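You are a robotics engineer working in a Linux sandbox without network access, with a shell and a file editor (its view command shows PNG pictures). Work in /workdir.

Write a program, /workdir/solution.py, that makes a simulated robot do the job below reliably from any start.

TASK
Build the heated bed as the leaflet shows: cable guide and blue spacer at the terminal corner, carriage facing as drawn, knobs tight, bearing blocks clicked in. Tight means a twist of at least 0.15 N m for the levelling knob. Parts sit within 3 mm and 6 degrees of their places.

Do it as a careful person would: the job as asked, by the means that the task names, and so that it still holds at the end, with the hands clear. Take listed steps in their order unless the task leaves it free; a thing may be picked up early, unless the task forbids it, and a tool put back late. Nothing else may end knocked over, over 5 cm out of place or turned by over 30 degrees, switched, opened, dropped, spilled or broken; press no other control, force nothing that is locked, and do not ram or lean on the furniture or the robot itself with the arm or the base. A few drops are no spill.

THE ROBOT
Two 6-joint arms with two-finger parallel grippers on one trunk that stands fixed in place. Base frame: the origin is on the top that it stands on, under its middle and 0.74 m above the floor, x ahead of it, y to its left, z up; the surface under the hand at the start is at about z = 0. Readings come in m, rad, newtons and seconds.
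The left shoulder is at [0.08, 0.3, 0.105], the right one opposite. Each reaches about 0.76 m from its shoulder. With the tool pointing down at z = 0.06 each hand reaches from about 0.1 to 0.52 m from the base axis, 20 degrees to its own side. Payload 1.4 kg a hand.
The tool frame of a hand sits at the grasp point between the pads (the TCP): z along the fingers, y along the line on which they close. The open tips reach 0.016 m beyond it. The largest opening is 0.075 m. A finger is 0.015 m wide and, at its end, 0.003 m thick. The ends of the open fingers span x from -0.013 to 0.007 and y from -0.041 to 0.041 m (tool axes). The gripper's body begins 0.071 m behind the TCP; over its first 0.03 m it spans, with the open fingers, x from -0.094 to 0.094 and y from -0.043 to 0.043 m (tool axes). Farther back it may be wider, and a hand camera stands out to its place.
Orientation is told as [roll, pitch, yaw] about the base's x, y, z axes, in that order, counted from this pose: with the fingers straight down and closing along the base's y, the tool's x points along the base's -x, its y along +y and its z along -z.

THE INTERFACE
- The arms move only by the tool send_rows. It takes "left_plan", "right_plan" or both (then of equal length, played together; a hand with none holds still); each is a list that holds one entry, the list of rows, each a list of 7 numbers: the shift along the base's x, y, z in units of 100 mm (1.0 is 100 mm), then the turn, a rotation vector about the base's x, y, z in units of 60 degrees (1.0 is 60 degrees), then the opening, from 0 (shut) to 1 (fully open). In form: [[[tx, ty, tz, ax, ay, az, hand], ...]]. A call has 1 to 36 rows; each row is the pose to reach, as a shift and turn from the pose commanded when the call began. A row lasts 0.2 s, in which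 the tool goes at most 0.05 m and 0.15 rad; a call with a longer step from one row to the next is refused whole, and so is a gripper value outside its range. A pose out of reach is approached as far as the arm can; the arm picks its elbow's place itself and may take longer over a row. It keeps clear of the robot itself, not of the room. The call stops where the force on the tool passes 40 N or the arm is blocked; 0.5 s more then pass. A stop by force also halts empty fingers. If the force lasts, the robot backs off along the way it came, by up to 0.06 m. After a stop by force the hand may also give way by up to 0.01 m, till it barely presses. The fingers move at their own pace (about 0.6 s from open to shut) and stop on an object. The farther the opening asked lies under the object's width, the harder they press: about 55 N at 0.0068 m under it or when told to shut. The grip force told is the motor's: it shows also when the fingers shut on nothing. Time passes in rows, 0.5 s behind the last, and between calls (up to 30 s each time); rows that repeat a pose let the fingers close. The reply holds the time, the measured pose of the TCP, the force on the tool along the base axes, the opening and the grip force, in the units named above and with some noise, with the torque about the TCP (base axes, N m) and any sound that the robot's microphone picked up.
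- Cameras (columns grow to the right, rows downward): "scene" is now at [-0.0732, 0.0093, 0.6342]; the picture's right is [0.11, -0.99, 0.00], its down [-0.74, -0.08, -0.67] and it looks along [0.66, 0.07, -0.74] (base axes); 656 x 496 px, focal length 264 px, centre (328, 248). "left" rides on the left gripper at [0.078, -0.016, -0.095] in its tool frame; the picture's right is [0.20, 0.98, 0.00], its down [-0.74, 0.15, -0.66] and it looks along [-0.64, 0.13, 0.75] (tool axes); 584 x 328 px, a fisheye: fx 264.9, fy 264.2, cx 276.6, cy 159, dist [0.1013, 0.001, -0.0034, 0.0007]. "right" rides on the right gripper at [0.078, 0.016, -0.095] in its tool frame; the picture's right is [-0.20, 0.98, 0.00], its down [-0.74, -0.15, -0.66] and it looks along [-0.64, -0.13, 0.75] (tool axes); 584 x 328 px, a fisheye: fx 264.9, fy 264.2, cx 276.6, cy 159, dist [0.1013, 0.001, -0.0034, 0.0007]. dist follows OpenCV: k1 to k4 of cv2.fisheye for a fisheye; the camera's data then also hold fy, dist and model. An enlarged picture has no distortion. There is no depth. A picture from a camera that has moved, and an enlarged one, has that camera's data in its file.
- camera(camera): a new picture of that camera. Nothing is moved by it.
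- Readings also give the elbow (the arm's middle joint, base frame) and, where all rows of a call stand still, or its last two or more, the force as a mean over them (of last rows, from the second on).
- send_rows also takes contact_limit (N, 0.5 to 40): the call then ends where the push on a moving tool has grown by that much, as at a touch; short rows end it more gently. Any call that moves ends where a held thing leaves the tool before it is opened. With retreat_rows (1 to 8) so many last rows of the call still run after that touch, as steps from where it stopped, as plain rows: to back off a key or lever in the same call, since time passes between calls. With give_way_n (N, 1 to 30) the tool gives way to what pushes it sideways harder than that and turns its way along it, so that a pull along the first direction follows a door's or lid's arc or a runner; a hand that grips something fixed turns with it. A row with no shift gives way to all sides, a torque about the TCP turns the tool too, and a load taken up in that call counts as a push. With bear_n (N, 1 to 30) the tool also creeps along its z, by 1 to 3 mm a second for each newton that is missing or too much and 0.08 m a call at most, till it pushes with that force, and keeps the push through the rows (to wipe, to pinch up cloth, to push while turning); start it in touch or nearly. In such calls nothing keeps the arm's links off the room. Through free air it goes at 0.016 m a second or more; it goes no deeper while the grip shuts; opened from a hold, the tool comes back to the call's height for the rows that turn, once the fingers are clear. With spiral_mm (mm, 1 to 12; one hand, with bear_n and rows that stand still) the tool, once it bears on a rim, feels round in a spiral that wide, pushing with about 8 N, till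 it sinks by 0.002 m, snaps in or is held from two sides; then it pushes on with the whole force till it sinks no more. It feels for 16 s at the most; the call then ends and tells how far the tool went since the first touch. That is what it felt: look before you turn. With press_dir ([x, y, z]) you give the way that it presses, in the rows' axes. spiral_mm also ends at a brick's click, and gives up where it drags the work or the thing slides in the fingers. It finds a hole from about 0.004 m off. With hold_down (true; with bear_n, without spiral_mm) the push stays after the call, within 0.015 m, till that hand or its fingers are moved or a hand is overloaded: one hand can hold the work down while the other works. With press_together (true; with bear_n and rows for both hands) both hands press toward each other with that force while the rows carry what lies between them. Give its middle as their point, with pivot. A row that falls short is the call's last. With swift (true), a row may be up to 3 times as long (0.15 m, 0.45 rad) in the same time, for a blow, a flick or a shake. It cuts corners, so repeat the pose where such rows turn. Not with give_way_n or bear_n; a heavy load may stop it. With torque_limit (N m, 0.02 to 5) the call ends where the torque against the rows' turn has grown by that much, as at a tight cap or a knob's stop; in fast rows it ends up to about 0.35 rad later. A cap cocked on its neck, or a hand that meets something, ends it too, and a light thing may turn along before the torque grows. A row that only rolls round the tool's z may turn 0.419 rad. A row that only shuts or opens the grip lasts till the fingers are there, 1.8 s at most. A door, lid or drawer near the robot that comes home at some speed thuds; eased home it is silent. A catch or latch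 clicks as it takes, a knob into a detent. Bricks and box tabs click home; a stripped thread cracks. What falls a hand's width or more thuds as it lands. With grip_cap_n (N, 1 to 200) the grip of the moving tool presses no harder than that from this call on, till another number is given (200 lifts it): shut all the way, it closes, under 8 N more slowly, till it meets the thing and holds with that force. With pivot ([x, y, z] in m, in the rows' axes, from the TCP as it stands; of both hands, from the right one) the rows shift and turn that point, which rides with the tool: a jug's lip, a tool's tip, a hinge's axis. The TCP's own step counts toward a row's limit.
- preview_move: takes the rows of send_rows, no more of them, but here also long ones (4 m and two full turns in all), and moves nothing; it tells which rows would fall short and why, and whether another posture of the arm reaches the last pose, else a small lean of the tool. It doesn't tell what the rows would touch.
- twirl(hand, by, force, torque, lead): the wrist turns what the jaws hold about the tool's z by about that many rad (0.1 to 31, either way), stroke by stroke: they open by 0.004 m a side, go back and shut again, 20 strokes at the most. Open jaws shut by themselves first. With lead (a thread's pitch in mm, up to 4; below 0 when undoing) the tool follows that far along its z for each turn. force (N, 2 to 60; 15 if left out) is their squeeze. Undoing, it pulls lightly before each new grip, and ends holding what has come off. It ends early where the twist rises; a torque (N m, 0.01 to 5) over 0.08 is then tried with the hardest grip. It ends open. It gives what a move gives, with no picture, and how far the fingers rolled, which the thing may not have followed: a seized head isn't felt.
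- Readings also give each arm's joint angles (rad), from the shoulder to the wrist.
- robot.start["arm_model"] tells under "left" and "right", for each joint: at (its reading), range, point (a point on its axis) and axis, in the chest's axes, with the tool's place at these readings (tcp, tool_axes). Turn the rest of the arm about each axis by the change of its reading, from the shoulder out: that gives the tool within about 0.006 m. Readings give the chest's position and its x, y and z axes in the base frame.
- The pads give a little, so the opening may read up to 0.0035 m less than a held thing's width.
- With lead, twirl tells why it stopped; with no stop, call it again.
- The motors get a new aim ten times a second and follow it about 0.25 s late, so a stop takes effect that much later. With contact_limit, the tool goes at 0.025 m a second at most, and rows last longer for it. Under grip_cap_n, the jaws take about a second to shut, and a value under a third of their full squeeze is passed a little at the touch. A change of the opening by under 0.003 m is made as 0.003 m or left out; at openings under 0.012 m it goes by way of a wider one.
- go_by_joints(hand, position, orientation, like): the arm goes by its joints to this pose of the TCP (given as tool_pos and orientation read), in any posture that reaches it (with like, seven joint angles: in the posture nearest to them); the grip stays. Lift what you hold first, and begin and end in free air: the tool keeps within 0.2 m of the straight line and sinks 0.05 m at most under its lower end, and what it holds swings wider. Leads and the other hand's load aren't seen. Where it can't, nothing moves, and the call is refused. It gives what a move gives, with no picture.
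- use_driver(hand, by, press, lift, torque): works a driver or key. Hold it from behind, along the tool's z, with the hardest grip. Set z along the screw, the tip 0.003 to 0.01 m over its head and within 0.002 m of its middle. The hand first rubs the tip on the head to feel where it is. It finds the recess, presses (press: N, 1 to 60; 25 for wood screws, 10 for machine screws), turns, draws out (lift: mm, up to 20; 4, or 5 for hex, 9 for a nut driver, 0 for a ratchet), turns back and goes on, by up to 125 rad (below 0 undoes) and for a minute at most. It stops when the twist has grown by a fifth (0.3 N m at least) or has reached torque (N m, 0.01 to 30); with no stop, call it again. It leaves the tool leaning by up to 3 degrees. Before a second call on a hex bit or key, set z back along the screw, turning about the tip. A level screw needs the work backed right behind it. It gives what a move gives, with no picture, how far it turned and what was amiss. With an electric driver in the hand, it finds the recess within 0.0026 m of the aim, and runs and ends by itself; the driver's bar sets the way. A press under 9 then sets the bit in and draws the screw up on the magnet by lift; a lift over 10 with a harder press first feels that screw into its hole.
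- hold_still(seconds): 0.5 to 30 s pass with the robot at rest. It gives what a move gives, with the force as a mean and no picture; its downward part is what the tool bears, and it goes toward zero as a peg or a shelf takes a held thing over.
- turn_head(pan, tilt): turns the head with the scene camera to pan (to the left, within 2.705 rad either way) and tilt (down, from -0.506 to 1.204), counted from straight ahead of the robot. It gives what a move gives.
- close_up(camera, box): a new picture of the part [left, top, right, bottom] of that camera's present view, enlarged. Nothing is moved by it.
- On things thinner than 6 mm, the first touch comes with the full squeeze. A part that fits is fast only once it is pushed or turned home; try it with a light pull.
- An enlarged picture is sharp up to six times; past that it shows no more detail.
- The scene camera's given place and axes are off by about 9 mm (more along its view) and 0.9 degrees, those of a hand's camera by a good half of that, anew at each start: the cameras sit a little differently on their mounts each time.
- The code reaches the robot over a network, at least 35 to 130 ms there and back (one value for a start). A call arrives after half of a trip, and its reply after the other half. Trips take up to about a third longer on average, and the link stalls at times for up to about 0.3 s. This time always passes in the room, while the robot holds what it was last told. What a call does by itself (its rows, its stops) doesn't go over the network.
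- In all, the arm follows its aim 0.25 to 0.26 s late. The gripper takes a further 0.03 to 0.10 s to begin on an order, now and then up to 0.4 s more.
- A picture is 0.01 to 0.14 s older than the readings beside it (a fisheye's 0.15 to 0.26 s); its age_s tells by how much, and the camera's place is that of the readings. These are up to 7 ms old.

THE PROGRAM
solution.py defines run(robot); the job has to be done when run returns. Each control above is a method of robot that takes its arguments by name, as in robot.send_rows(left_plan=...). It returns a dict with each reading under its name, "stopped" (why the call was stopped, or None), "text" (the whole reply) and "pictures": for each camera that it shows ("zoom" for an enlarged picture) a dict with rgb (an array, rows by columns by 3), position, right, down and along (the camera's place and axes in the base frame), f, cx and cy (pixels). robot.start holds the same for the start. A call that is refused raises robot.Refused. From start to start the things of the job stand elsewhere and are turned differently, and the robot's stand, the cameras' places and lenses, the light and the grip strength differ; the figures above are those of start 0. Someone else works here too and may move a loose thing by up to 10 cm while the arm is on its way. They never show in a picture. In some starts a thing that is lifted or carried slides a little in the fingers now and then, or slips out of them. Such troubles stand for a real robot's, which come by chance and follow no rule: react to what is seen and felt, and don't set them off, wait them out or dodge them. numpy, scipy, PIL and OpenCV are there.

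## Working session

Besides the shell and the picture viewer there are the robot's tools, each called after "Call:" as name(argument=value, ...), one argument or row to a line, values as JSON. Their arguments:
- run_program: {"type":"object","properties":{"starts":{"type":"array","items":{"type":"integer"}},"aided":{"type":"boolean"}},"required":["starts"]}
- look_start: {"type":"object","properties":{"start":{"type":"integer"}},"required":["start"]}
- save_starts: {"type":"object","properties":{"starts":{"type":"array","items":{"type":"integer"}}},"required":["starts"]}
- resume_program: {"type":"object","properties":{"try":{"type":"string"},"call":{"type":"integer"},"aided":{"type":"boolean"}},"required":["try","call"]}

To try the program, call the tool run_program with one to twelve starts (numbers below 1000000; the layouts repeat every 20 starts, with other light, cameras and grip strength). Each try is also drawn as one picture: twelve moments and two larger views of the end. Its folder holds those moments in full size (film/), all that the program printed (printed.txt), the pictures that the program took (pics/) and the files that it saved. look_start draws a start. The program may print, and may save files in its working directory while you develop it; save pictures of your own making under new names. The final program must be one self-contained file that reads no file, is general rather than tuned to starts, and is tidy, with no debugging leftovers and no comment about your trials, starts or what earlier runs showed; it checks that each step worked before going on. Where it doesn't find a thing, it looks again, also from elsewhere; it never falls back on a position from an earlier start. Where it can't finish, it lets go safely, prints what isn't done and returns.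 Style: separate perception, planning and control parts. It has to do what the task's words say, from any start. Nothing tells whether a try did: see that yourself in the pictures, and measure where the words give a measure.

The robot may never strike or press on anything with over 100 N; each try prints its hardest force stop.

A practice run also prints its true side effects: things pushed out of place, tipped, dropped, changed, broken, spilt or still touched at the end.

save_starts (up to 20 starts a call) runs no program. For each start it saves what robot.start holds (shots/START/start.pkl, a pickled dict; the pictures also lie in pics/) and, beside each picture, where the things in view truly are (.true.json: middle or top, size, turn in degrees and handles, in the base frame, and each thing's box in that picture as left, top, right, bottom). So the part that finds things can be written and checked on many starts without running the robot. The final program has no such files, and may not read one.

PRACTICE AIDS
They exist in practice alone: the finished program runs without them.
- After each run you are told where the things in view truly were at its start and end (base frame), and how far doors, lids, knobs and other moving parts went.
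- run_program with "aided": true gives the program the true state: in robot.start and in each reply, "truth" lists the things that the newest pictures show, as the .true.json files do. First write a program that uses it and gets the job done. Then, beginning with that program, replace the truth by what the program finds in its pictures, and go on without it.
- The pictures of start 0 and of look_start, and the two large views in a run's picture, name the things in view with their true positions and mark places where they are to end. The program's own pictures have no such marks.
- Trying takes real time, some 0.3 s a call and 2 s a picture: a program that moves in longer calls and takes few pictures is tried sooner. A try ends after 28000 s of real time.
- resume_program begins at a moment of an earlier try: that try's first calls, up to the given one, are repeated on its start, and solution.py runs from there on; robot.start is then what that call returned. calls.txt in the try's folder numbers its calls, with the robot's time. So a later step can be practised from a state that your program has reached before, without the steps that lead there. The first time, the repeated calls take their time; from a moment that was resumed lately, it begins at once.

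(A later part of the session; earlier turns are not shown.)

View /workdir/pics/m.png

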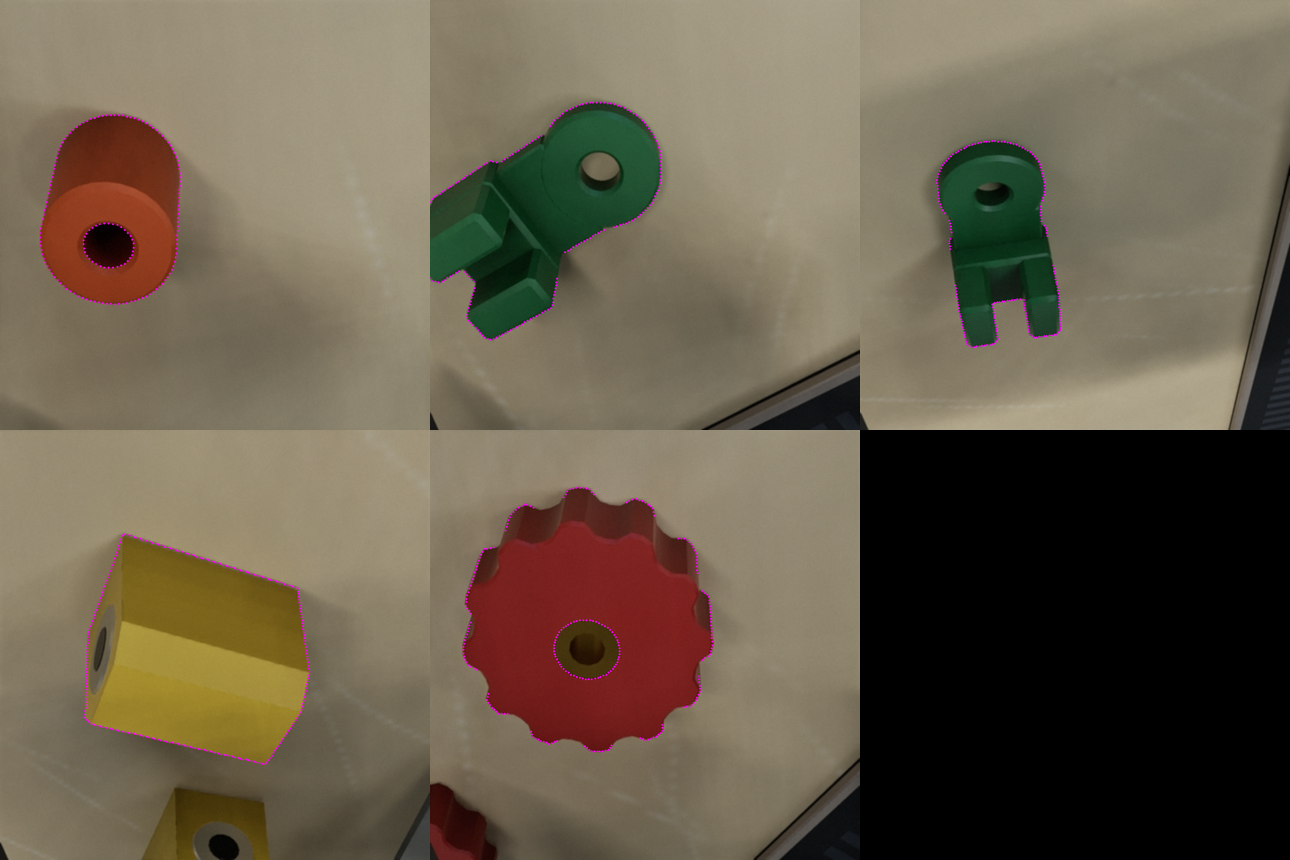

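```bash
cd /workdir && ls -la . src dev runs && cat src/00_head.py
```

```text
.:
total 40
drwxr-xr-x  8 agent agent 4096 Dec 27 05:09 .
drwxr-xr-x 22 root  root  4096 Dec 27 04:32 ..
drwxr-xr-x  2 agent agent 4096 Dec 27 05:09 dev
drwxr-xr-x  2 agent agent 4096 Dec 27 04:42 pics
drwxr-xr-x 14 agent agent 4096 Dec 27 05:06 runs
drwxr-xr-x 22 agent agent 4096 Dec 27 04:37 shots
-rw-r--r--  1 agent agent 2402 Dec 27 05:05 solution.py
drwxr-xr-x  2 agent agent 4096 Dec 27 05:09 src
drwxr-xr-x  3 agent agent 4096 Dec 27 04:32 start0

dev:
total 3260
drwxr-xr-x 2 agent agent    4096 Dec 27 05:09 .
drwxr-xr-x 8 agent agent    4096 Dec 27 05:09 ..
-rw-r--r-- 1 agent agent    1947 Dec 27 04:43 base0.py
-rw-r--r-- 1 agent agent 3211392 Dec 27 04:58 bedtex.npy
-rw-r--r-- 1 agent agent    3844 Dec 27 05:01 cal0.pkl
-rw-r--r-- 1 agent agent    1496 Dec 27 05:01 cal0.py
-rw-r--r-- 1 agent agent    5629 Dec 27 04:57 core0.py
-rw-r--r-- 1 agent agent   16434 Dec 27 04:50 fit0.pkl
-rw-r--r-- 1 agent agent   15482 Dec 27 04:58 fit1.pkl
-rw-r--r-- 1 agent agent     992 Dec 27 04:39 kin.py
-rw-r--r-- 1 agent agent     572 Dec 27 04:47 mont.py
-rw-r--r-- 1 agent agent     975 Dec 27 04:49 ortho.py
-rw-r--r-- 1 agent agent     826 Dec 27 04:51 plot.py
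-rw-r--r-- 1 agent agent    2237 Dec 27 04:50 t1.py
-rw-r--r-- 1 agent agent    1773 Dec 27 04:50 t2.py
-rw-r--r-- 1 agent agent      97 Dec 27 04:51 t3.py
-rw-r--r-- 1 agent agent    1386 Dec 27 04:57 t4.py
-rw-r--r-- 1 agent agent    1404 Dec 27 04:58 t5.py
-rw-r--r-- 1 agent agent     551 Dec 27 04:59 t6.py
-rw-r--r-- 1 agent agent    1732 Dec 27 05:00 t7.py
-rw-r--r-- 1 agent agent    1050 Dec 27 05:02 t8.py
-rw-r--r-- 1 agent agent    4585 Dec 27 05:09 t9.py

runs:
total 56
drwxr-xr-x 14 agent agent 4096 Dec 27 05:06 .
drwxr-xr-x  8 agent agent 4096 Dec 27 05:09 ..
drwxr-xr-x  4 agent agent 4096 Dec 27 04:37 002_start0
drwxr-xr-x  4 agent agent 4096 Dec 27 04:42 003_start0
drwxr-xr-x  4 agent agent 4096 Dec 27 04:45 004_start0
drwxr-xr-x  4 agent agent 4096 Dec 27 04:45 004_start1
drwxr-xr-x  4 agent agent 4096 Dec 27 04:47 005_start0
drwxr-xr-x  4 agent agent 4096 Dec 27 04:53 006_start0
drwxr-xr-x  4 agent agent 4096 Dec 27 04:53 006_start2
drwxr-xr-x  4 agent agent 4096 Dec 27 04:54 007_start0
drwxr-xr-x  4 agent agent 4096 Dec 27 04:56 008_start0
drwxr-xr-x  4 agent agent 4096 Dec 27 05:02 009_start0
drwxr-xr-x  4 agent agent 4096 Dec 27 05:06 010_start12
drwxr-xr-x  4 agent agent 4096 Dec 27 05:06 010_start4

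src:
total 28
drwxr-xr-x 2 agent agent 4096 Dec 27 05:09 .
drwxr-xr-x 8 agent agent 4096 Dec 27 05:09 ..
-rw-r--r-- 1 agent agent 8283 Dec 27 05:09 00_head.py
-rw-r--r-- 1 agent agent 6978 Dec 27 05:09 20_fit.py
"""Builds the heated bed of the leaflet with a two-armed robot.

The file has six parts:
  geometry    poses and convex solids
  models      shapes of the parts, the leaflet and the gripper
  perception  pictures, colour search and edge fitting
  planning    arm kinematics, calibration, clearances and grasps
  control     moving one hand in calibrated coordinates
  job         the steps of the leaflet, each with its check

Lengths are in metres and angles in radians unless a name or MM says otherwise.
A pose is a 4 x 4 matrix.  Every part has its origin in the middle of its
underside (the cable guide under its eye) and its z axis up.
"""
from collections import namedtuple
from itertools import product

import cv2
import numpy as np
from scipy.optimize import least_squares
from scipy.spatial import ConvexHull
from scipy.spatial.transform import Rotation

MM = 1e-3
DEG = np.pi / 180
UP = np.array([0.0, 0.0, 1.0])


class Trouble(Exception):
    """A step did not work; the message says what was seen or felt."""


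# ----------------------------------------------------------------------------
# Geometry
# ----------------------------------------------------------------------------

def pose(position=(0, 0, 0), yaw=0.0, rotation=None):
    result = np.eye(4)
    c, s = np.cos(yaw), np.sin(yaw)
    result[:3, :3] = [[c, -s, 0], [s, c, 0], [0, 0, 1]] if rotation is None else rotation
    result[:3, 3] = position
    return result


def turned(vector):
    """The pose that turns by a rotation vector."""
    return pose(rotation=cv2.Rodrigues(np.asarray(vector, float))[0])


def motion(vector):
    """The pose given by a shift and a rotation vector."""
    return pose(vector[:3]) @ turned(vector[3:])


def rotation_vector(transform):
    return Rotation.from_matrix(transform[..., :3, :3]).as_rotvec()


def motion_vector(transform):
    return np.r_[transform[:3, 3], rotation_vector(transform)]


def invert(transform):
    return np.linalg.inv(transform)


def apply(transform, points):
    return np.asarray(points) @ transform[:3, :3].T + transform[:3, 3]


def raised(transform, height):
    return pose(height * UP) @ transform


def yaw_of(transform):
    return np.arctan2(transform[1, 0], transform[0, 0])


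def lean_of(transform):
    """The angle between a pose's z axis and the vertical."""
    return np.arccos(np.clip(transform[2, 2], -1, 1))


def levelled(transform, height=0.0):
    """The same place and heading, upright at the given height."""
    return pose([transform[0, 3], transform[1, 3], height], yaw_of(transform))


def ground_gap(first, second):
    return np.linalg.norm(first[:2, 3] - second[:2, 3])


def wrap(angle, period=2 * np.pi):
    return (angle + period / 2) % period - period / 2


def ramp(value, low, high):
    return np.clip((value - low) / (high - low), 0, 1)


def unit(vectors):
    return vectors / (np.linalg.norm(vectors, axis=-1, keepdims=True) + 1e-12)


def line_edges(start, end, outward, step):
    """Samples of a straight edge as rows of point, tangent and outward direction."""
    start, end = np.asarray(start, float), np.asarray(end, float)
    count = max(2, int(np.linalg.norm(end - start) / step))
    share = (np.arange(count)[:, None] + 0.5) / count
    return np.c_[start + share * (end - start), np.tile(np.r_[unit(end - start), outward], (count, 1))]


def rectangle_edges(x0, x1, y0, y1, z, step, trim=0.0):
    """The sides at y0, x1, y1 and x0 of a level rectangle, without its corners."""
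    return [line_edges((x0 + trim, y0, z), (x1 - trim, y0, z), (0, -1, 0), step),
            line_edges((x1, y0 + trim, z), (x1, y1 - trim, z), (1, 0, 0), step),
            line_edges((x0 + trim, y1, z), (x1 - trim, y1, z), (0, 1, 0), step),
            line_edges((x0, y0 + trim, z), (x0, y1 - trim, z), (-1, 0, 0), step)]


def circle_edges(centre, radius, step):
    angles = np.linspace(0, 2 * np.pi, max(12, int(2 * np.pi * radius / step)), endpoint=False)
    out = np.c_[np.cos(angles), np.sin(angles), 0 * angles]
    return np.c_[centre + radius * out, np.cross(UP, out), out]


class Solid:
    """A convex body given by its corners."""

    def __init__(self, corners):
        corners = np.asarray(corners, float)
        hull = ConvexHull(corners)
        self.corners = corners[np.sort(hull.vertices)]
        self.planes = np.unique(hull.equations.round(7), axis=0)
        self.centre = self.corners.mean(0)
        self.radius = np.linalg.norm(self.corners - self.centre, axis=1).max()

    def moved(self, transform):
        other = object.__new__(Solid)
        other.corners = apply(transform, self.corners)
        other.planes = self.planes @ invert(transform)
        other.centre = apply(transform, self.centre)
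        other.radius = self.radius
        return other

    def distance(self, points):
        """A lower bound of the distance to the body; negative inside."""
        return (points @ self.planes[:, :3].T + self.planes[:, 3]).max(-1)

    def hides(self, eye, points, margin, beyond=False):
        """Whether the sight lines to the points (or on past them) meet the body."""
        rays = points - eye
        aside = np.linalg.norm(np.cross(unit(rays), self.centre - eye), axis=1)
        near = np.flatnonzero(aside < self.radius + 2 * abs(margin))
        room = margin - self.planes[:, :3] @ eye - self.planes[:, 3]
        rate = rays[near] @ self.planes[:, :3].T
        share = room / np.where(abs(rate) < 1e-12, 1e-12, rate)
        enter = np.where(rate < 0, share, 0).max(1, initial=0)
        leave = np.where(rate >= 0, share, np.inf).min(1, initial=np.inf if beyond else 1)
        hidden = np.zeros(len(points), bool)
        hidden[near] = enter < leave
        return hidden

    def rim(self, eye, step):
        """Edge samples along the body's silhouette as seen from the eye."""
        along = unit(self.centre - eye)
        across = unit(np.cross(along, np.eye(3)[np.argmin(abs(along))]))
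        rays = self.corners - eye
        flat = np.c_[rays @ across, rays @ np.cross(along, across)] / np.maximum(rays @ along, MM)[:, None]
        order = cv2.convexHull((flat * 1000).astype(np.float32), returnPoints=False)[:, 0]
        start = self.corners[order]
        side = np.roll(start, -1, axis=0) - start
        length = np.linalg.norm(np.cross(side, along), axis=1) + 1e-12
        ends = np.cumsum(length)
        at = np.arange(step / 2, ends[-1], step)
        index = np.searchsorted(ends, at)
        points = start[index] + side[index] * (1 - (ends[index] - at) / length[index])[:, None]
        return np.c_[points, unit(side[index]), points - self.centre]


def box(x0, x1, y0, y1, z0, z1, bevel=0.0):
    """A box with bevelled edges; all measures in mm."""
    middle = np.array([x0 + x1, y0 + y1, z0 + z1]) / 2
    half = abs(np.array([x1 - x0, y1 - y0, z1 - z0])) / 2
    return Solid([(middle + np.multiply(signs, half - bevel * (1 - axis))) * MM
                  for signs in product((-1, 1), repeat=3) for axis in np.eye(3)])


def cylinder(radius, z0, z1, bevel=0.0, at=(0, 0), sides=40):
    """An upright cylinder with bevelled rims; all measures in mm."""
    angles = np.linspace(0, 2 * np.pi, sides, endpoint=False)
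    rings = ((radius - bevel, z0), (radius, z0 + bevel), (radius, z1 - bevel), (radius - bevel, z1))
    return Solid(np.vstack([np.c_[at[0] + r * np.cos(angles), at[1] + r * np.sin(angles), np.full(sides, z)]
                            for r, z in rings]) * MM)


def prism(outline, z0, z1):
    """An upright prism on a convex outline; all measures in mm."""
    return Solid([np.array([x, y, z]) * MM for x, y in outline for z in (z0, z1)])


def placed(solids, transform):
    return [solid.moved(transform) for solid in solids]


def unhidden(edges, solids, eye, margin, beyond=False):
    """The edge samples that none of the solids hides."""
    for solid in solids:
        edges = edges[~solid.hides(eye, edges[:, :3], margin, beyond)]
    return edges


def silhouette(solids, eye, step, fillers=()):
    """Edge samples of the outline of several solids taken as one body."""
    bodies = list(solids) + list(fillers)
    return np.vstack([unhidden(solid.rim(eye, step), [b for b in bodies if b is not solid], eye, 0.25 * MM, True)
                      for solid in solids])
```

```bash
cd /workdir && cat src/20_fit.py && cat dev/kin.py && cat dev/base0.py
```

```text
# ----------------------------------------------------------------------------
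# Perception
# ----------------------------------------------------------------------------

Fit = namedtuple("Fit", "pose support count spread")
TABLE_TINT = np.array([1.0, 0.90, 0.71])


def camera_pose(data):
    u, _, v = np.linalg.svd(np.c_[data["right"], data["down"], data["along"]])
    return pose(data["position"], rotation=u @ v)


def white_balance(table_pixels):
    """Channel gains that give the table top its usual tint."""
    pixels = table_pixels.reshape(-1, 3).astype(float)
    pixels = pixels[(pixels[:, 0] > 1.04 * pixels[:, 2]) & (pixels[:, 0] < 2.1 * pixels[:, 2])
                    & (pixels[:, 1] > 70)]
    if len(pixels) < 50:
        return np.ones(3)
    gains = TABLE_TINT / np.median(pixels / pixels[:, 1:2], axis=0)
    return gains / gains[1]


class Picture:
    """An undistorted, white-balanced picture with the camera's pose as it was read."""

    def __init__(self, data, gains):
        self.rgb = (data["rgb"] * gains).astype(np.float32)
        self.f = data["f"]
        self.middle = np.array([data["cx"], data["cy"]]) - 0.5
        self.size = np.array(self.rgb.shape[1::-1])
        self.read_pose = camera_pose(data)

    def pixels(self, points):
        """Where points of the camera's frame appear."""
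        return self.f * points[..., :2] / np.maximum(points[..., 2:], MM) + self.middle

    def shows(self, points, border=4):
        pixels = self.pixels(points)
        return (points[..., 2] > 0.02) & ((pixels >= border) & (pixels < self.size - border)).all(-1)

    def colours(self, pixels):
        grid = pixels.astype(np.float32)
        return cv2.remap(self.rgb, grid[..., 0], grid[..., 1], cv2.INTER_LINEAR, borderMode=cv2.BORDER_REPLICATE)

    def ground_point(self, camera, pixel, height):
        """Where a pixel's sight line comes down to the given height."""
        ray = camera[:3, :3] @ np.r_[(pixel - self.middle) / self.f, 1]
        return camera[:3, 3] + ray * (height - camera[2, 3]) / min(ray[2], -1e-6)

    def cover(self, solids):
        """The mask of the pixels that solids of the camera's frame cover."""
        mask = np.zeros(self.rgb.shape[:2], np.uint8)
        for solid in solids:
            if solid.corners[:, 2].max() > 0.01:
                outline = cv2.convexHull(np.clip(self.pixels(solid.corners), -3e4, 3e4).astype(np.float32))
                cv2.fillConvexPoly(mask, (outline * 16).round().astype(np.int32), 1, cv2.LINE_8, 4)
        return mask


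def find_edges(picture, pixels, normals, reach, test):
    """Searches along each normal for the colour step that passes the test.

    Returns the offsets in pixels and whether such a step was found.
    """
    depth = 3 if reach < 9 else 6
    steps = np.arange(-reach - depth, reach + depth + 1.0)
    line = pixels[:, None] + steps[None, :, None] * normals[:, None]
    aside = normals[:, None, ::-1] * [1, -1]
    profile = sum(picture.colours(line + k * aside) for k in (-1, 0, 1)) / 3

    def mean(shifts):
        return sum(profile[:, depth + k:depth + k + 2 * reach + 1] for k in shifts) / len(shifts)

    inner, outer = mean(range(-depth, -1)), mean(range(2, depth + 1))
    passed = test(inner, outer)
    contrast = np.maximum(((mean([1]) - mean([-1])) * unit(outer - inner)).sum(-1), 0)
    offsets = steps[depth:-depth]
    best = np.argmax(passed * np.sqrt(contrast) * np.exp(-0.5 * (offsets / reach) ** 2), axis=1)
    rows = np.arange(len(best))
    window = profile[rows[:, None], best[:, None] + depth + np.arange(-3, 4)]
    rise = np.maximum(np.diff(np.einsum("nkc,nc->nk", window, (outer - inner)[rows, best])), 0)
    weight = np.maximum(rise - 0.3 * rise.max(1, keepdims=True), 0)
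    fine = weight @ np.arange(-2.5, 3) / (weight.sum(1) + 1e-9)
    return offsets[best] + fine, (passed[rows, best] > 0.35) & (contrast[rows, best] > 3)


def match_edges(picture, guess, outline, blockers, reach):
    """Pairs the visible edge samples of a model with edges in the picture.

    Each row holds the model's point, the pixel found, the edge's normal and a
    weight, which is nought where nothing was found.
    """
    back = invert(guess)
    eye, blockers = back[:3, 3], placed(blockers, back)
    rows = [np.zeros((0, 8))]
    for edges, test, weight in outline(eye, picture.f, reach):
        edges = unhidden(edges[picture.shows(apply(guess, edges[:, :3]))], blockers, eye, MM)
        if not len(edges):
            continue
        pixels = picture.pixels(apply(guess, edges[:, :3]))
        along, out = (picture.pixels(apply(guess, edges[:, :3] + 0.1 * MM * unit(edges[:, k:k + 3]))) - pixels
                      for k in (3, 6))
        normals = unit(along[:, ::-1] * [1, -1])
        normals *= np.where((normals * out).sum(1) < 0, -1, 1)[:, None]
        offsets, found = find_edges(picture, pixels, normals, reach, test)
        rows.append(np.c_[edges[:, :3], pixels + offsets[:, None] * normals, normals, weight * found])
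    return np.vstack(rows)


def fit_pose(pictures, guess, outline, blockers, leeway, reaches):
    """Fits a model's pose in the camera's frame to pictures taken from one place.

    leeway holds the standard deviations of the guess along and about the
    model's axes; reaches are the search ranges of the rounds, in pixels.
    """
    current = guess
    stiffness = np.diag(1 / np.square(leeway))
    for reach in reaches:
        matches = [match_edges(picture, current, outline, blockers, reach) for picture in pictures]
        focal = np.concatenate([np.full(len(m), p.f) for m, p in zip(matches, pictures)])
        sights = np.vstack([(m[:, 3:5] - p.middle) / p.f for m, p in zip(matches, pictures)])
        matches = np.vstack(matches)
        points, normals, weights = matches[:, :3], matches[:, 5:7], matches[:, 7]
        if np.count_nonzero(weights) < 12:
            return Fit(guess, 0.0, 0, np.diag(np.square(leeway)))
        scale = max(0.6, reach / 3)
        # Neighbouring samples err alike, so together they count as some hundred independent ones.
        share = min(1.0, 150 / weights.sum()) / (0.6 * scale) ** 2
        for width in (3 * scale, 2 * scale, scale, scale):
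            seen = apply(current, points)
            flat = seen[:, :2] / seen[:, 2:]
            errors = focal * ((flat - sights) * normals).sum(1)
            pull = (focal / seen[:, 2])[:, None] * np.c_[normals, -(normals * flat).sum(1)] @ current[:3, :3]
            jacobian = np.c_[pull, np.cross(points, pull)]
            trust = share * weights / (1 + (errors / width) ** 2) ** 2
            normal = jacobian.T @ (jacobian * trust[:, None]) + stiffness
            gradient = jacobian.T @ (trust * errors) + stiffness @ motion_vector(invert(guess) @ current)
            current = current @ motion(-np.linalg.solve(normal, gradient))
    good = (weights > 0) & (abs(errors) < 1.2)
    return Fit(current, good.mean(), int(good.sum()), np.linalg.inv(normal))
import numpy as np, pickle, json
from scipy.spatial.transform import Rotation as Ro
from scipy.optimize import least_squares
R0=np.diag([-1.,1,-1])
class Arm:
    def __init__(s,m,chest):
        idx=[0,1,3,4,5,6]
        s.at=np.array(m['at'])[idx]; s.rng=np.array(m['range'])[idx]
        s.pt=np.array(m['point'])[idx]+chest; s.ax=np.array(m['axis'])[idx]; s.ax/=np.linalg.norm(s.ax,axis=1)[:,None]
        s.tcp=np.array(m['tcp'])+chest; s.R=np.array(m['tool_axes']).T
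    def fk(s,q):
        p=s.tcp.copy();R=s.R.copy()
        for i in range(5,-1,-1):
            M=Ro.from_rotvec(s.ax[i]*(q[i]-s.at[i])).as_matrix()
            p=M@(p-s.pt[i])+s.pt[i];R=M@R
        return p,R
    def ik(s,p,R,q0=None):
        q0=s.at if q0 is None else q0
        def f(q):
            a,B=s.fk(q); return np.r_[a-p,0.2*Ro.from_matrix(B@R.T).as_rotvec()]
        r=least_squares(f,np.clip(q0,s.rng[:,0]+1e-3,s.rng[:,1]-1e-3),bounds=(s.rng[:,0],s.rng[:,1]))
        return r.x,np.linalg.norm(r.fun)
import numpy as np, pickle, time
from PIL import Image
from scipy.spatial.transform import Rotation as Ro
R0=np.diag([-1.,1,-1])
def rot(rpy): return Ro.from_euler('xyz',rpy).as_matrix()@R0
def tool(yaw,tilt):
    return Ro.from_euler('z',yaw,degrees=True).as_matrix()@Ro.from_euler('y',-tilt,degrees=True).as_matrix()@R0
LOG=[]
class H:
    def __init__(s,robot,h):
        s.r=robot;s.h=h;s.last=robot.start;s.open=1.0
        s.pc,s.Rc=s.pose()
    def pose(s):
        return np.array(s.last[s.h+'_tool_pos']),rot(s.last[s.h+'_orientation'])
    def go(s,p,R=None,op=None,step=0.03,astep=0.12,hold=0,tag='',**kw):
        R=s.Rc if R is None else R
        if op is not None: s.open=op
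        d=np.array(p)-s.pc; w=Ro.from_matrix(R@s.Rc.T).as_rotvec()
        n=int(max(1,np.ceil(np.linalg.norm(d)/step),np.ceil(np.linalg.norm(w)/astep)))
        rows=[[*(d*k/n*10),*(w*k/n/np.radians(60)),s.open] for k in range(1,n+1)]
        rows+= [rows[-1]]*hold
        t=time.time()
        s.last=s.r.send_rows(**{s.h+'_plan':[[list(map(float,r)) for r in rows]]},**kw)
        s.pc=np.array(p,float);s.Rc=R
        q,Q=s.pose()
        if 0: print(tag,s.h,'t',s.last['time'],'err mm',np.round((q-s.pc)*1000,1),'deg',np.round(np.degrees(Ro.from_matrix(Q@R.T).as_rotvec()),1),'F',s.last[s.h+'_contact_force'],s.last['stopped'],'real %.1f'%(time.time()-t),list(s.last['pictures']))
        LOG.append((tag,{k:v for k,v in s.last.items() if k!='pictures'},s.pc.copy(),R.copy()))
        return s.last
def snap(robot,cam,name,box=None):
    t=time.time()
    r=robot.camera(camera=cam) if box is None else robot.close_up(camera=cam,box=box)
    p=r['pictures'][cam if box is None else 'zoom']
    Image.fromarray(p['rgb']).save(name+'.png')
    pickle.dump((dict(p),{k:v for k,v in r.items() if k!='pictures'}),open(name+'.pkl','wb'))
    if 0: print('snap',name,'real %.1f'%(time.time()-t),p['rgb'].shape,p['f'],p['cx'],p['cy'],p['along'])
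    return p
```

```bash
cd /workdir && cat dev/t1.py dev/t9.py dev/cal0.py dev/mont.py dev/ortho.py; cat solution.py
```

```text
import sys;sys.path.insert(0,'dev')
from core0 import *;from mont import mont
def fmask(run,h):
    a=np.stack([pickle.load(open(f'{run}/{h}{k:02d}.pkl','rb'))[0]['rgb'].max(-1) for k in range(24)]).max(0)
    m=(a<95).astype('u1');m[430:]=1
    m=cv2.morphologyEx(m,cv2.MORPH_CLOSE,np.ones((15,15)))
    return cv2.dilate(m,np.ones((11,11)))
OUT=np.vstack(rect(-.108,.108,-.108,.108,.004,.002,.004))
PAD=np.vstack(rect(-.062,.062,-.062,.062,.006,.002,.004))
def s_out(a,b): return np.maximum(np.log((lum(b)+15)/(lum(a)+15)),0)*(lum(a)<70)
def s_wide(a,b): return s_out(a,b)*(b[...,0]>b[...,2]*1.1)
def s_pad(a,b): return s_out(b,a)*(a[...,0]<a[...,2]*1.15)
def fit(pic,T,mask,stages,sets):
    T0=T.copy()
    for reach,win in stages:
        X=[];G=[];N=[];W=[]
        for E,sc,wt in sets(win):
            P,uv,n=normals(pic,T,E)
            ok=(P[:,2]>.03)&(uv.min(1)>3)&(uv[:,0]<pic.w-4)&(uv[:,1]<pic.h-4)
            if not ok.any(): continue
            E,uv,n=E[ok],uv[ok],n[ok]
            off,s=search(pic,uv,n,reach,sc,win);g=uv+off[:,None]*n
            gi=np.clip(g.round().astype(int),0,[pic.w-1,pic.h-1])
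            ok=(s>.3)&(mask[gi[:,1],gi[:,0]]==0)
            X.append(E[ok,:3]);G.append(g[ok]);N.append(n[ok]);W.append(np.full(ok.sum(),wt))
        X,G,N,W=map(np.concatenate,(X,G,N,W))
        T,r=solve(pic,T,X,G,N,W,max(reach/2.5,.7),(T0,np.diag([1/.02**2]*3+[1/.06**2]*3)))
    return T,r
sets=lambda win:[(OUT,s_wide if win>2 else s_out,1),(PAD,s_pad,.3)]
if __name__=='__main__':
  ims=[];res={}
  for run,c,yaw in(('runs/004_start0',[.337,.079,0],-98),('runs/004_start1',[.351,.042,0],-91)):
    B=Tm(c,np.radians(yaw))
    for h in('right','left'):
        m=fmask(run,h)
        for k in range(24):
            p,rd=pickle.load(open(f'{run}/{h}{k:02d}.pkl','rb'));pic=Pic(p)
            T,r=fit(pic,inv(pic.T)@B,m,[(50,6),(35,6),(20,5),(10,4),(6,2),(4,2),(3,2)],sets)
            C=B@inv(T);res[run,h,k]=T
            if k<6:print(h,k,len(r),'%.2f'%np.median(abs(r)),np.round((C[:3,3]-pic.T[:3,3])*1000,1),np.round(np.degrees(Ro.from_matrix(C[:3,:3]@pic.T[:3,:3].T).as_rotvec()),1))
            if k<1: ims.append(draw(pic,T,np.vstack([OUT,PAD])))
  mont(ims,2);pickle.dump(res,open('dev/fit0.pkl','wb'))
# shape parameters of the parts from the magnified views
import sys;sys.path.insert(0,'dev')
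from cal0 import truecam,pickle
from mont import mont
for f in('00_head','20_fit'): exec(open(f'src/{f}.py').read())
def likeness(rgb,hue,spread,sat):
    top=rgb.max(-1);s=(top-rgb.min(-1))/(top+4)
    h=np.arctan2(3**.5*(rgb[...,1]-rgb[...,2]),2*rgb[...,0]-rgb[...,1]-rgb[...,2])/DEG
    return ramp(s,sat-.07,sat+.07)*ramp(spread-abs(wrap(h-hue,360)),-3,3)
col=lambda *a:(lambda i,o:likeness(i,*a)*(1-likeness(o,*a)))
darker=lambda i,o:ramp(np.log((o.mean(-1)+8)/(i.mean(-1)+8)),.2,.6)
def load(n,h='right',run='runs/005_start0',s=0):
    p,rd=pickle.load(open(f'{run}/{n}.pkl','rb'));return Picture(p,np.ones(3)),truecam(s,h,p,rd)
def dense(E,pic,T):
    return pic.pixels(apply(T,E[:,:3]))
def shape_fit(views,g,model,free,leeway):
    from scipy.spatial import cKDTree
    for rnd in range(3):
        Ms=[]
        for v in views:
            ol=lambda eye,f,r:model(g,eye,.4*MM)
            fit=fit_pose([v[0]],v[1],ol,[],leeway,(30,16,8,5,3) if rnd==0 else (5,3));v[1]=fit.pose
            eye=invert(v[1])[:3,3];ms=[]
            for grp in model(g,eye,.3*MM):
                m=match_edges(v[0],v[1],lambda *a:[grp],[],6 if rnd==0 else 3);ms.append(m[m[:,7]>0])
            Ms.append(ms)
        def f(x):
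            gg={**g,**dict(zip(free,x))};r=[]
            for k,(v,ms) in enumerate(zip(views,Ms)):
                d=x[len(free)+6*k:][:6];T=v[1]@motion(d*[MM,MM,MM,DEG,DEG,DEG])
                for grp,m in zip(model(gg,invert(T)[:3,3],.1*MM),ms):
                    if not len(m): continue
                    u=dense(grp[0],v[0],T);t=unit(v[0].pixels(apply(T,grp[0][:,:3]+1e-4*grp[0][:,3:6]))-u)
                    i=cKDTree(u).query(m[:,3:5])[1];n=t[i,::-1]*[1,-1];n*=np.sign((n*m[:,5:7]).sum(1))[:,None];r.append(((u[i]-m[:,3:5])*n).sum(1))
                r.append(d*[0,0,.3,1,1,0])
            return np.concatenate(r)
        x0=np.r_[[g[k] for k in free],np.zeros(6*len(views))]
        def jac(x): return np.array([(f(x+e*.03)-f(x-e*.03))/.06 for e in np.eye(len(x))]).T
        o=least_squares(f,x0,jac,loss='cauchy',f_scale=.5,max_nfev=8);g={**g,**dict(zip(free,o.x))}
        for k,v in enumerate(views): v[1]=v[1]@motion(o.x[len(free)+6*k:][:6]*[MM,MM,MM,DEG,DEG,DEG])
    print('med %.2f'%np.median(abs(o.fun)),'sup %.2f'%fit.support,{k:round(float(g[k]),2) for k in free},[((v[2]@v[1])[2,3]*1e3).round(1) for v in views])
    ims=[]
    for v in views:
        im=v[0].rgb.clip(0,255).astype('u1').copy()
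        for grp in model(g,invert(v[1])[:3,3],.5*MM):
            for u in dense(grp[0],v[0],v[1]): cv2.circle(im,tuple(u.round().astype(int)),1,(255,0,255),-1)
        ims.append(im)
    return ims
def V(n,T,h='right'):
    pic,C=load(n,h);return [pic,invert(C)@T,C]
LW=[.004,.004,.002,.01,.01,.2]
if __name__=='__main__':
    ims=[]
    def spacer(g,eye,st): return [(silhouette([cylinder(8,0,g['h'],g['b'])],eye,st),col(15,12,.55),1),(circle_edges(np.array([0,0,g['h']-g['hz']])*MM,g['hr']*MM,st),darker,1)]
    ims+=shape_fit([V('spacer_z',pose([.212,-.121,0]))],dict(h=18,b=.6,hr=2.9,hz=.6),spacer,['h','b','hr','hz'],LW)
    def guide(g,eye,st):
        S=[cylinder(9,0,g['t'],g['b']),box(-g['nw'],g['nw'],0,g['y0']+2,0,g['t'],g['b']),box(-g['w'],g['w'],g['y0'],g['y1'],0,g['fz'],g['b'])]+[box(s*g['px'],s*g['w'],g['y0'],g['y1'],3,g['h'],g['b']) for s in(-1,1)]
        return [(silhouette(S,eye,st),col(145,40,.3),1)]
    G=pose([.261,-.076,0],-102*DEG)@pose([0,-.0105,0])
    ims+=shape_fit([V('guide_z',G),V('guide2_z',G)],dict(t=4,b=.6,nw=8,y0=12,y1=26,fz=7,px=3.4,h=17,w=9),guide,['t','b','nw','y0','y1','fz','px','h','w'],LW)
    def block(g,eye,st): return [(silhouette([Solid(np.array([(s*x,y*g['l'],z) for s in(-1,1) for y in(-1,1) for x,z in((11,0),(11,g['z']),(g['x'],g['h']))])*MM)],eye,st),col(46,14,.55),1)]
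    ims+=shape_fit([V('block_z',pose([.496,-.182,0],165*DEG))],dict(l=16,z=21,x=6,h=26),block,['l','z','x','h'],LW)
    def knob(g,eye,st):
        lobe=prism([(g['r'],0),(g['r']-g['d0'],g['w0']),(g['r']-g['d0'],-g['w0']),(g['r']-g['d1'],g['w1']),(g['r']-g['d1'],-g['w1'])],0,g['h'])
        return [(silhouette([lobe.moved(pose(yaw=k*30*DEG)) for k in range(12)],eye,st,[cylinder(18.4,0,g['h'],sides=24)]),col(2,12,.55),1),(circle_edges(np.array([0,0,g['h']])*MM,g['br']*MM,st),lambda i,o:likeness(i,42,18,.45)*likeness(o,2,12,.55),1)]
    ims+=shape_fit([V('knob_z',pose([.389,-.098,0],-151*DEG)@pose([.002,.001,0]))],dict(r=20,d0=.3,w0=1.5,d1=2.3,w1=3.4,h=13,br=5),knob,['d0','w0','w1','h','br'],LW)
    mont(ims,3,430)
import sys;sys.path.insert(0,'dev')
from core0 import *;from kin import Arm,R0
from scipy.optimize import least_squares
import os
def getcal():
    if os.path.exists('dev/cal0.pkl'): return pickle.load(open('dev/cal0.pkl','rb'))
    Ts=pickle.load(open('dev/fit1.pkl','rb'));i=0;out={}
    for s,(run,c,yaw) in enumerate((('runs/004_start0',[.337,.079,0],-98),('runs/004_start1',[.351,.042,0],-91))):
        st=pickle.load(open(f'shots/{s}/start.pkl','rb'));B=Tm(c,np.radians(yaw))
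        for h in('right','left'):
            A=Arm(st['arm_model'][h],np.array(st['chest position']));D=[]
            for k in range(24):
                p,rd=pickle.load(open(f'{run}/{h}{k:02d}.pkl','rb'))
                D.append((np.array(rd[h+'_joint angles'])[[0,1,3,4,5,6]],Pic(p).T,B@inv(Ts[i])));i+=1
            FK=lambda q:(lambda a:Tm(a[0],R=a[1]))(A.fk(q))
            sd=np.array([.05]*6+[.005]*3+[.007]*3+[.02]*3+[.01]*3)
            def f(y):
                x=y*sd
                r=np.ravel([logo(inv(expo(x[12:18])@FK(q+x[:6])@inv(FK(q))@Tc@expo(x[6:12]))@C)*[1.5e3,1.5e3,1.5e3,300,300,300] for q,Tc,C in D])
                return np.r_[r/(1+(r/2)**2)**.25,y]
            out[s,h]=(A,least_squares(f,np.zeros(18)).x*sd)
    pickle.dump(out,open('dev/cal0.pkl','wb'));return out
def truecam(s,h,p,rd):
    A,x=getcal()[s,h];FK=lambda q:(lambda a:Tm(a[0],R=a[1]))(A.fk(q));q=np.array(rd[h+'_joint angles'])[[0,1,3,4,5,6]]
    return expo(x[12:18])@FK(q+x[:6])@inv(FK(q))@Pic(p).T@expo(x[6:12])
import sys,numpy as np
from PIL import Image
def mont(ims,cols,size=None,out='/workdir/pics/m.png'):
    ims=[Image.open(i).convert('RGB') if isinstance(i,str) else Image.fromarray(i) for i in ims]
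    if size: ims=[i.resize((size,int(i.size[1]*size/i.size[0])),Image.LANCZOS) for i in ims]
    w=max(i.size[0] for i in ims);h=max(i.size[1] for i in ims)
    W=Image.new('RGB',(w*cols,h*((len(ims)+cols-1)//cols)))
    for k,i in enumerate(ims): W.paste(i,(k%cols*w,k//cols*h))
    W.save(out)
if __name__=='__main__': mont(sys.argv[3:],int(sys.argv[1]),int(sys.argv[2]))
import numpy as np,cv2,pickle
def Tm(p,yaw=0):
    T=np.eye(4);c,s=np.cos(yaw),np.sin(yaw);T[:2,:2]=[[c,-s],[s,c]];T[:3,3]=p;return T
def camT(p):
    T=np.eye(4);U,_,V=np.linalg.svd(np.c_[p['right'],p['down'],p['along']]);T[:3,:3]=U@V;T[:3,3]=p['position'];return T
def ortho(p,Tco,z,x0,x1,y0,y1,res,grid=10,gain=1.0):
    xs=np.arange(x0,x1,res);ys=np.arange(y1,y0,-res)
    X,Y=np.meshgrid(xs,ys);P=np.stack([X,Y,X*0+z],-1)/1000@Tco[:3,:3].T+Tco[:3,3]
    u=p['f']*P[...,0]/P[...,2]+p['cx']-.5;v=p['f']*P[...,1]/P[...,2]+p['cy']-.5
    o=cv2.remap(p['rgb'],u.astype('f4'),v.astype('f4'),cv2.INTER_CUBIC)
    o=(255*(o/255.)**(1/gain)).astype('u1')
    if grid:
        for g in range(-200,201,grid):
            i=int(round((g-x0)/res));j=int(round((y1-g)/res))
            if 0<=i<o.shape[1]: o[::4,i]=(0,255,255);cv2.putText(o,str(g),(i+1,10),0,.3,(255,0,0))
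            if 0<=j<o.shape[0]: o[j,::4]=(0,255,255);cv2.putText(o,str(g),(1,j-1),0,.3,(255,0,0))
    return o
import numpy as np, pickle, time
from PIL import Image
from scipy.spatial.transform import Rotation as Ro
R0=np.diag([-1.,1,-1])
def rot(rpy): return Ro.from_euler('xyz',rpy).as_matrix()@R0
def tool(yaw,tilt):
    return Ro.from_euler('z',yaw,degrees=True).as_matrix()@Ro.from_euler('y',-tilt,degrees=True).as_matrix()@R0
LOG=[]
class H:
    def __init__(s,robot,h):
        s.r=robot;s.h=h;s.last=robot.start;s.open=1.0
        s.pc,s.Rc=s.pose()
    def pose(s):
        return np.array(s.last[s.h+'_tool_pos']),rot(s.last[s.h+'_orientation'])
    def go(s,p,R=None,op=None,step=0.03,astep=0.12,hold=0,tag='',**kw):
        R=s.Rc if R is None else R
        if op is not None: s.open=op
        d=np.array(p)-s.pc; w=Ro.from_matrix(R@s.Rc.T).as_rotvec()
        n=int(max(1,np.ceil(np.linalg.norm(d)/step),np.ceil(np.linalg.norm(w)/astep)))
        rows=[[*(d*k/n*10),*(w*k/n/np.radians(60)),s.open] for k in range(1,n+1)]
        rows+= [rows[-1]]*hold
        t=time.time()
        s.last=s.r.send_rows(**{s.h+'_plan':[[list(map(float,r)) for r in rows]]},**kw)
        s.pc=np.array(p,float);s.Rc=R
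        q,Q=s.pose()
        if 0: print(tag,s.h,'t',s.last['time'],'err mm',np.round((q-s.pc)*1000,1),'deg',np.round(np.degrees(Ro.from_matrix(Q@R.T).as_rotvec()),1),'F',s.last[s.h+'_contact_force'],s.last['stopped'],'real %.1f'%(time.time()-t),list(s.last['pictures']))
        LOG.append((tag,{k:v for k,v in s.last.items() if k!='pictures'},s.pc.copy(),R.copy()))
        return s.last
def snap(robot,cam,name,box=None):
    t=time.time()
    r=robot.camera(camera=cam) if box is None else robot.close_up(camera=cam,box=box)
    p=r['pictures'][cam if box is None else 'zoom']
    Image.fromarray(p['rgb']).save(name+'.png')
    pickle.dump((dict(p),{k:v for k,v in r.items() if k!='pictures'}),open(name+'.pkl','wb'))
    if 0: print('snap',name,'real %.1f'%(time.time()-t),p['rgb'].shape,p['f'],p['cx'],p['cy'],p['along'])
    return p
def run(robot):
    r=H(robot,'right'); l=H(robot,'left')
    for hd,sg in((r,-1),(l,1)):
        for a in(25,50,70):
            hd.go([.06+.22*np.cos(np.radians(a)),sg*(.3+.22*np.sin(np.radians(a))),.16],tool(sg*a,10))
    robot.turn_head(pan=0.0,tilt=1.0);snap(robot,'scene','mid')
    snap(robot,'scene','z',[200,40,460,236])
    robot.turn_head(pan=-1.0,tilt=.75);snap(robot,'scene','r')
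    robot.turn_head(pan=1.0,tilt=.75);snap(robot,'scene','l')
```

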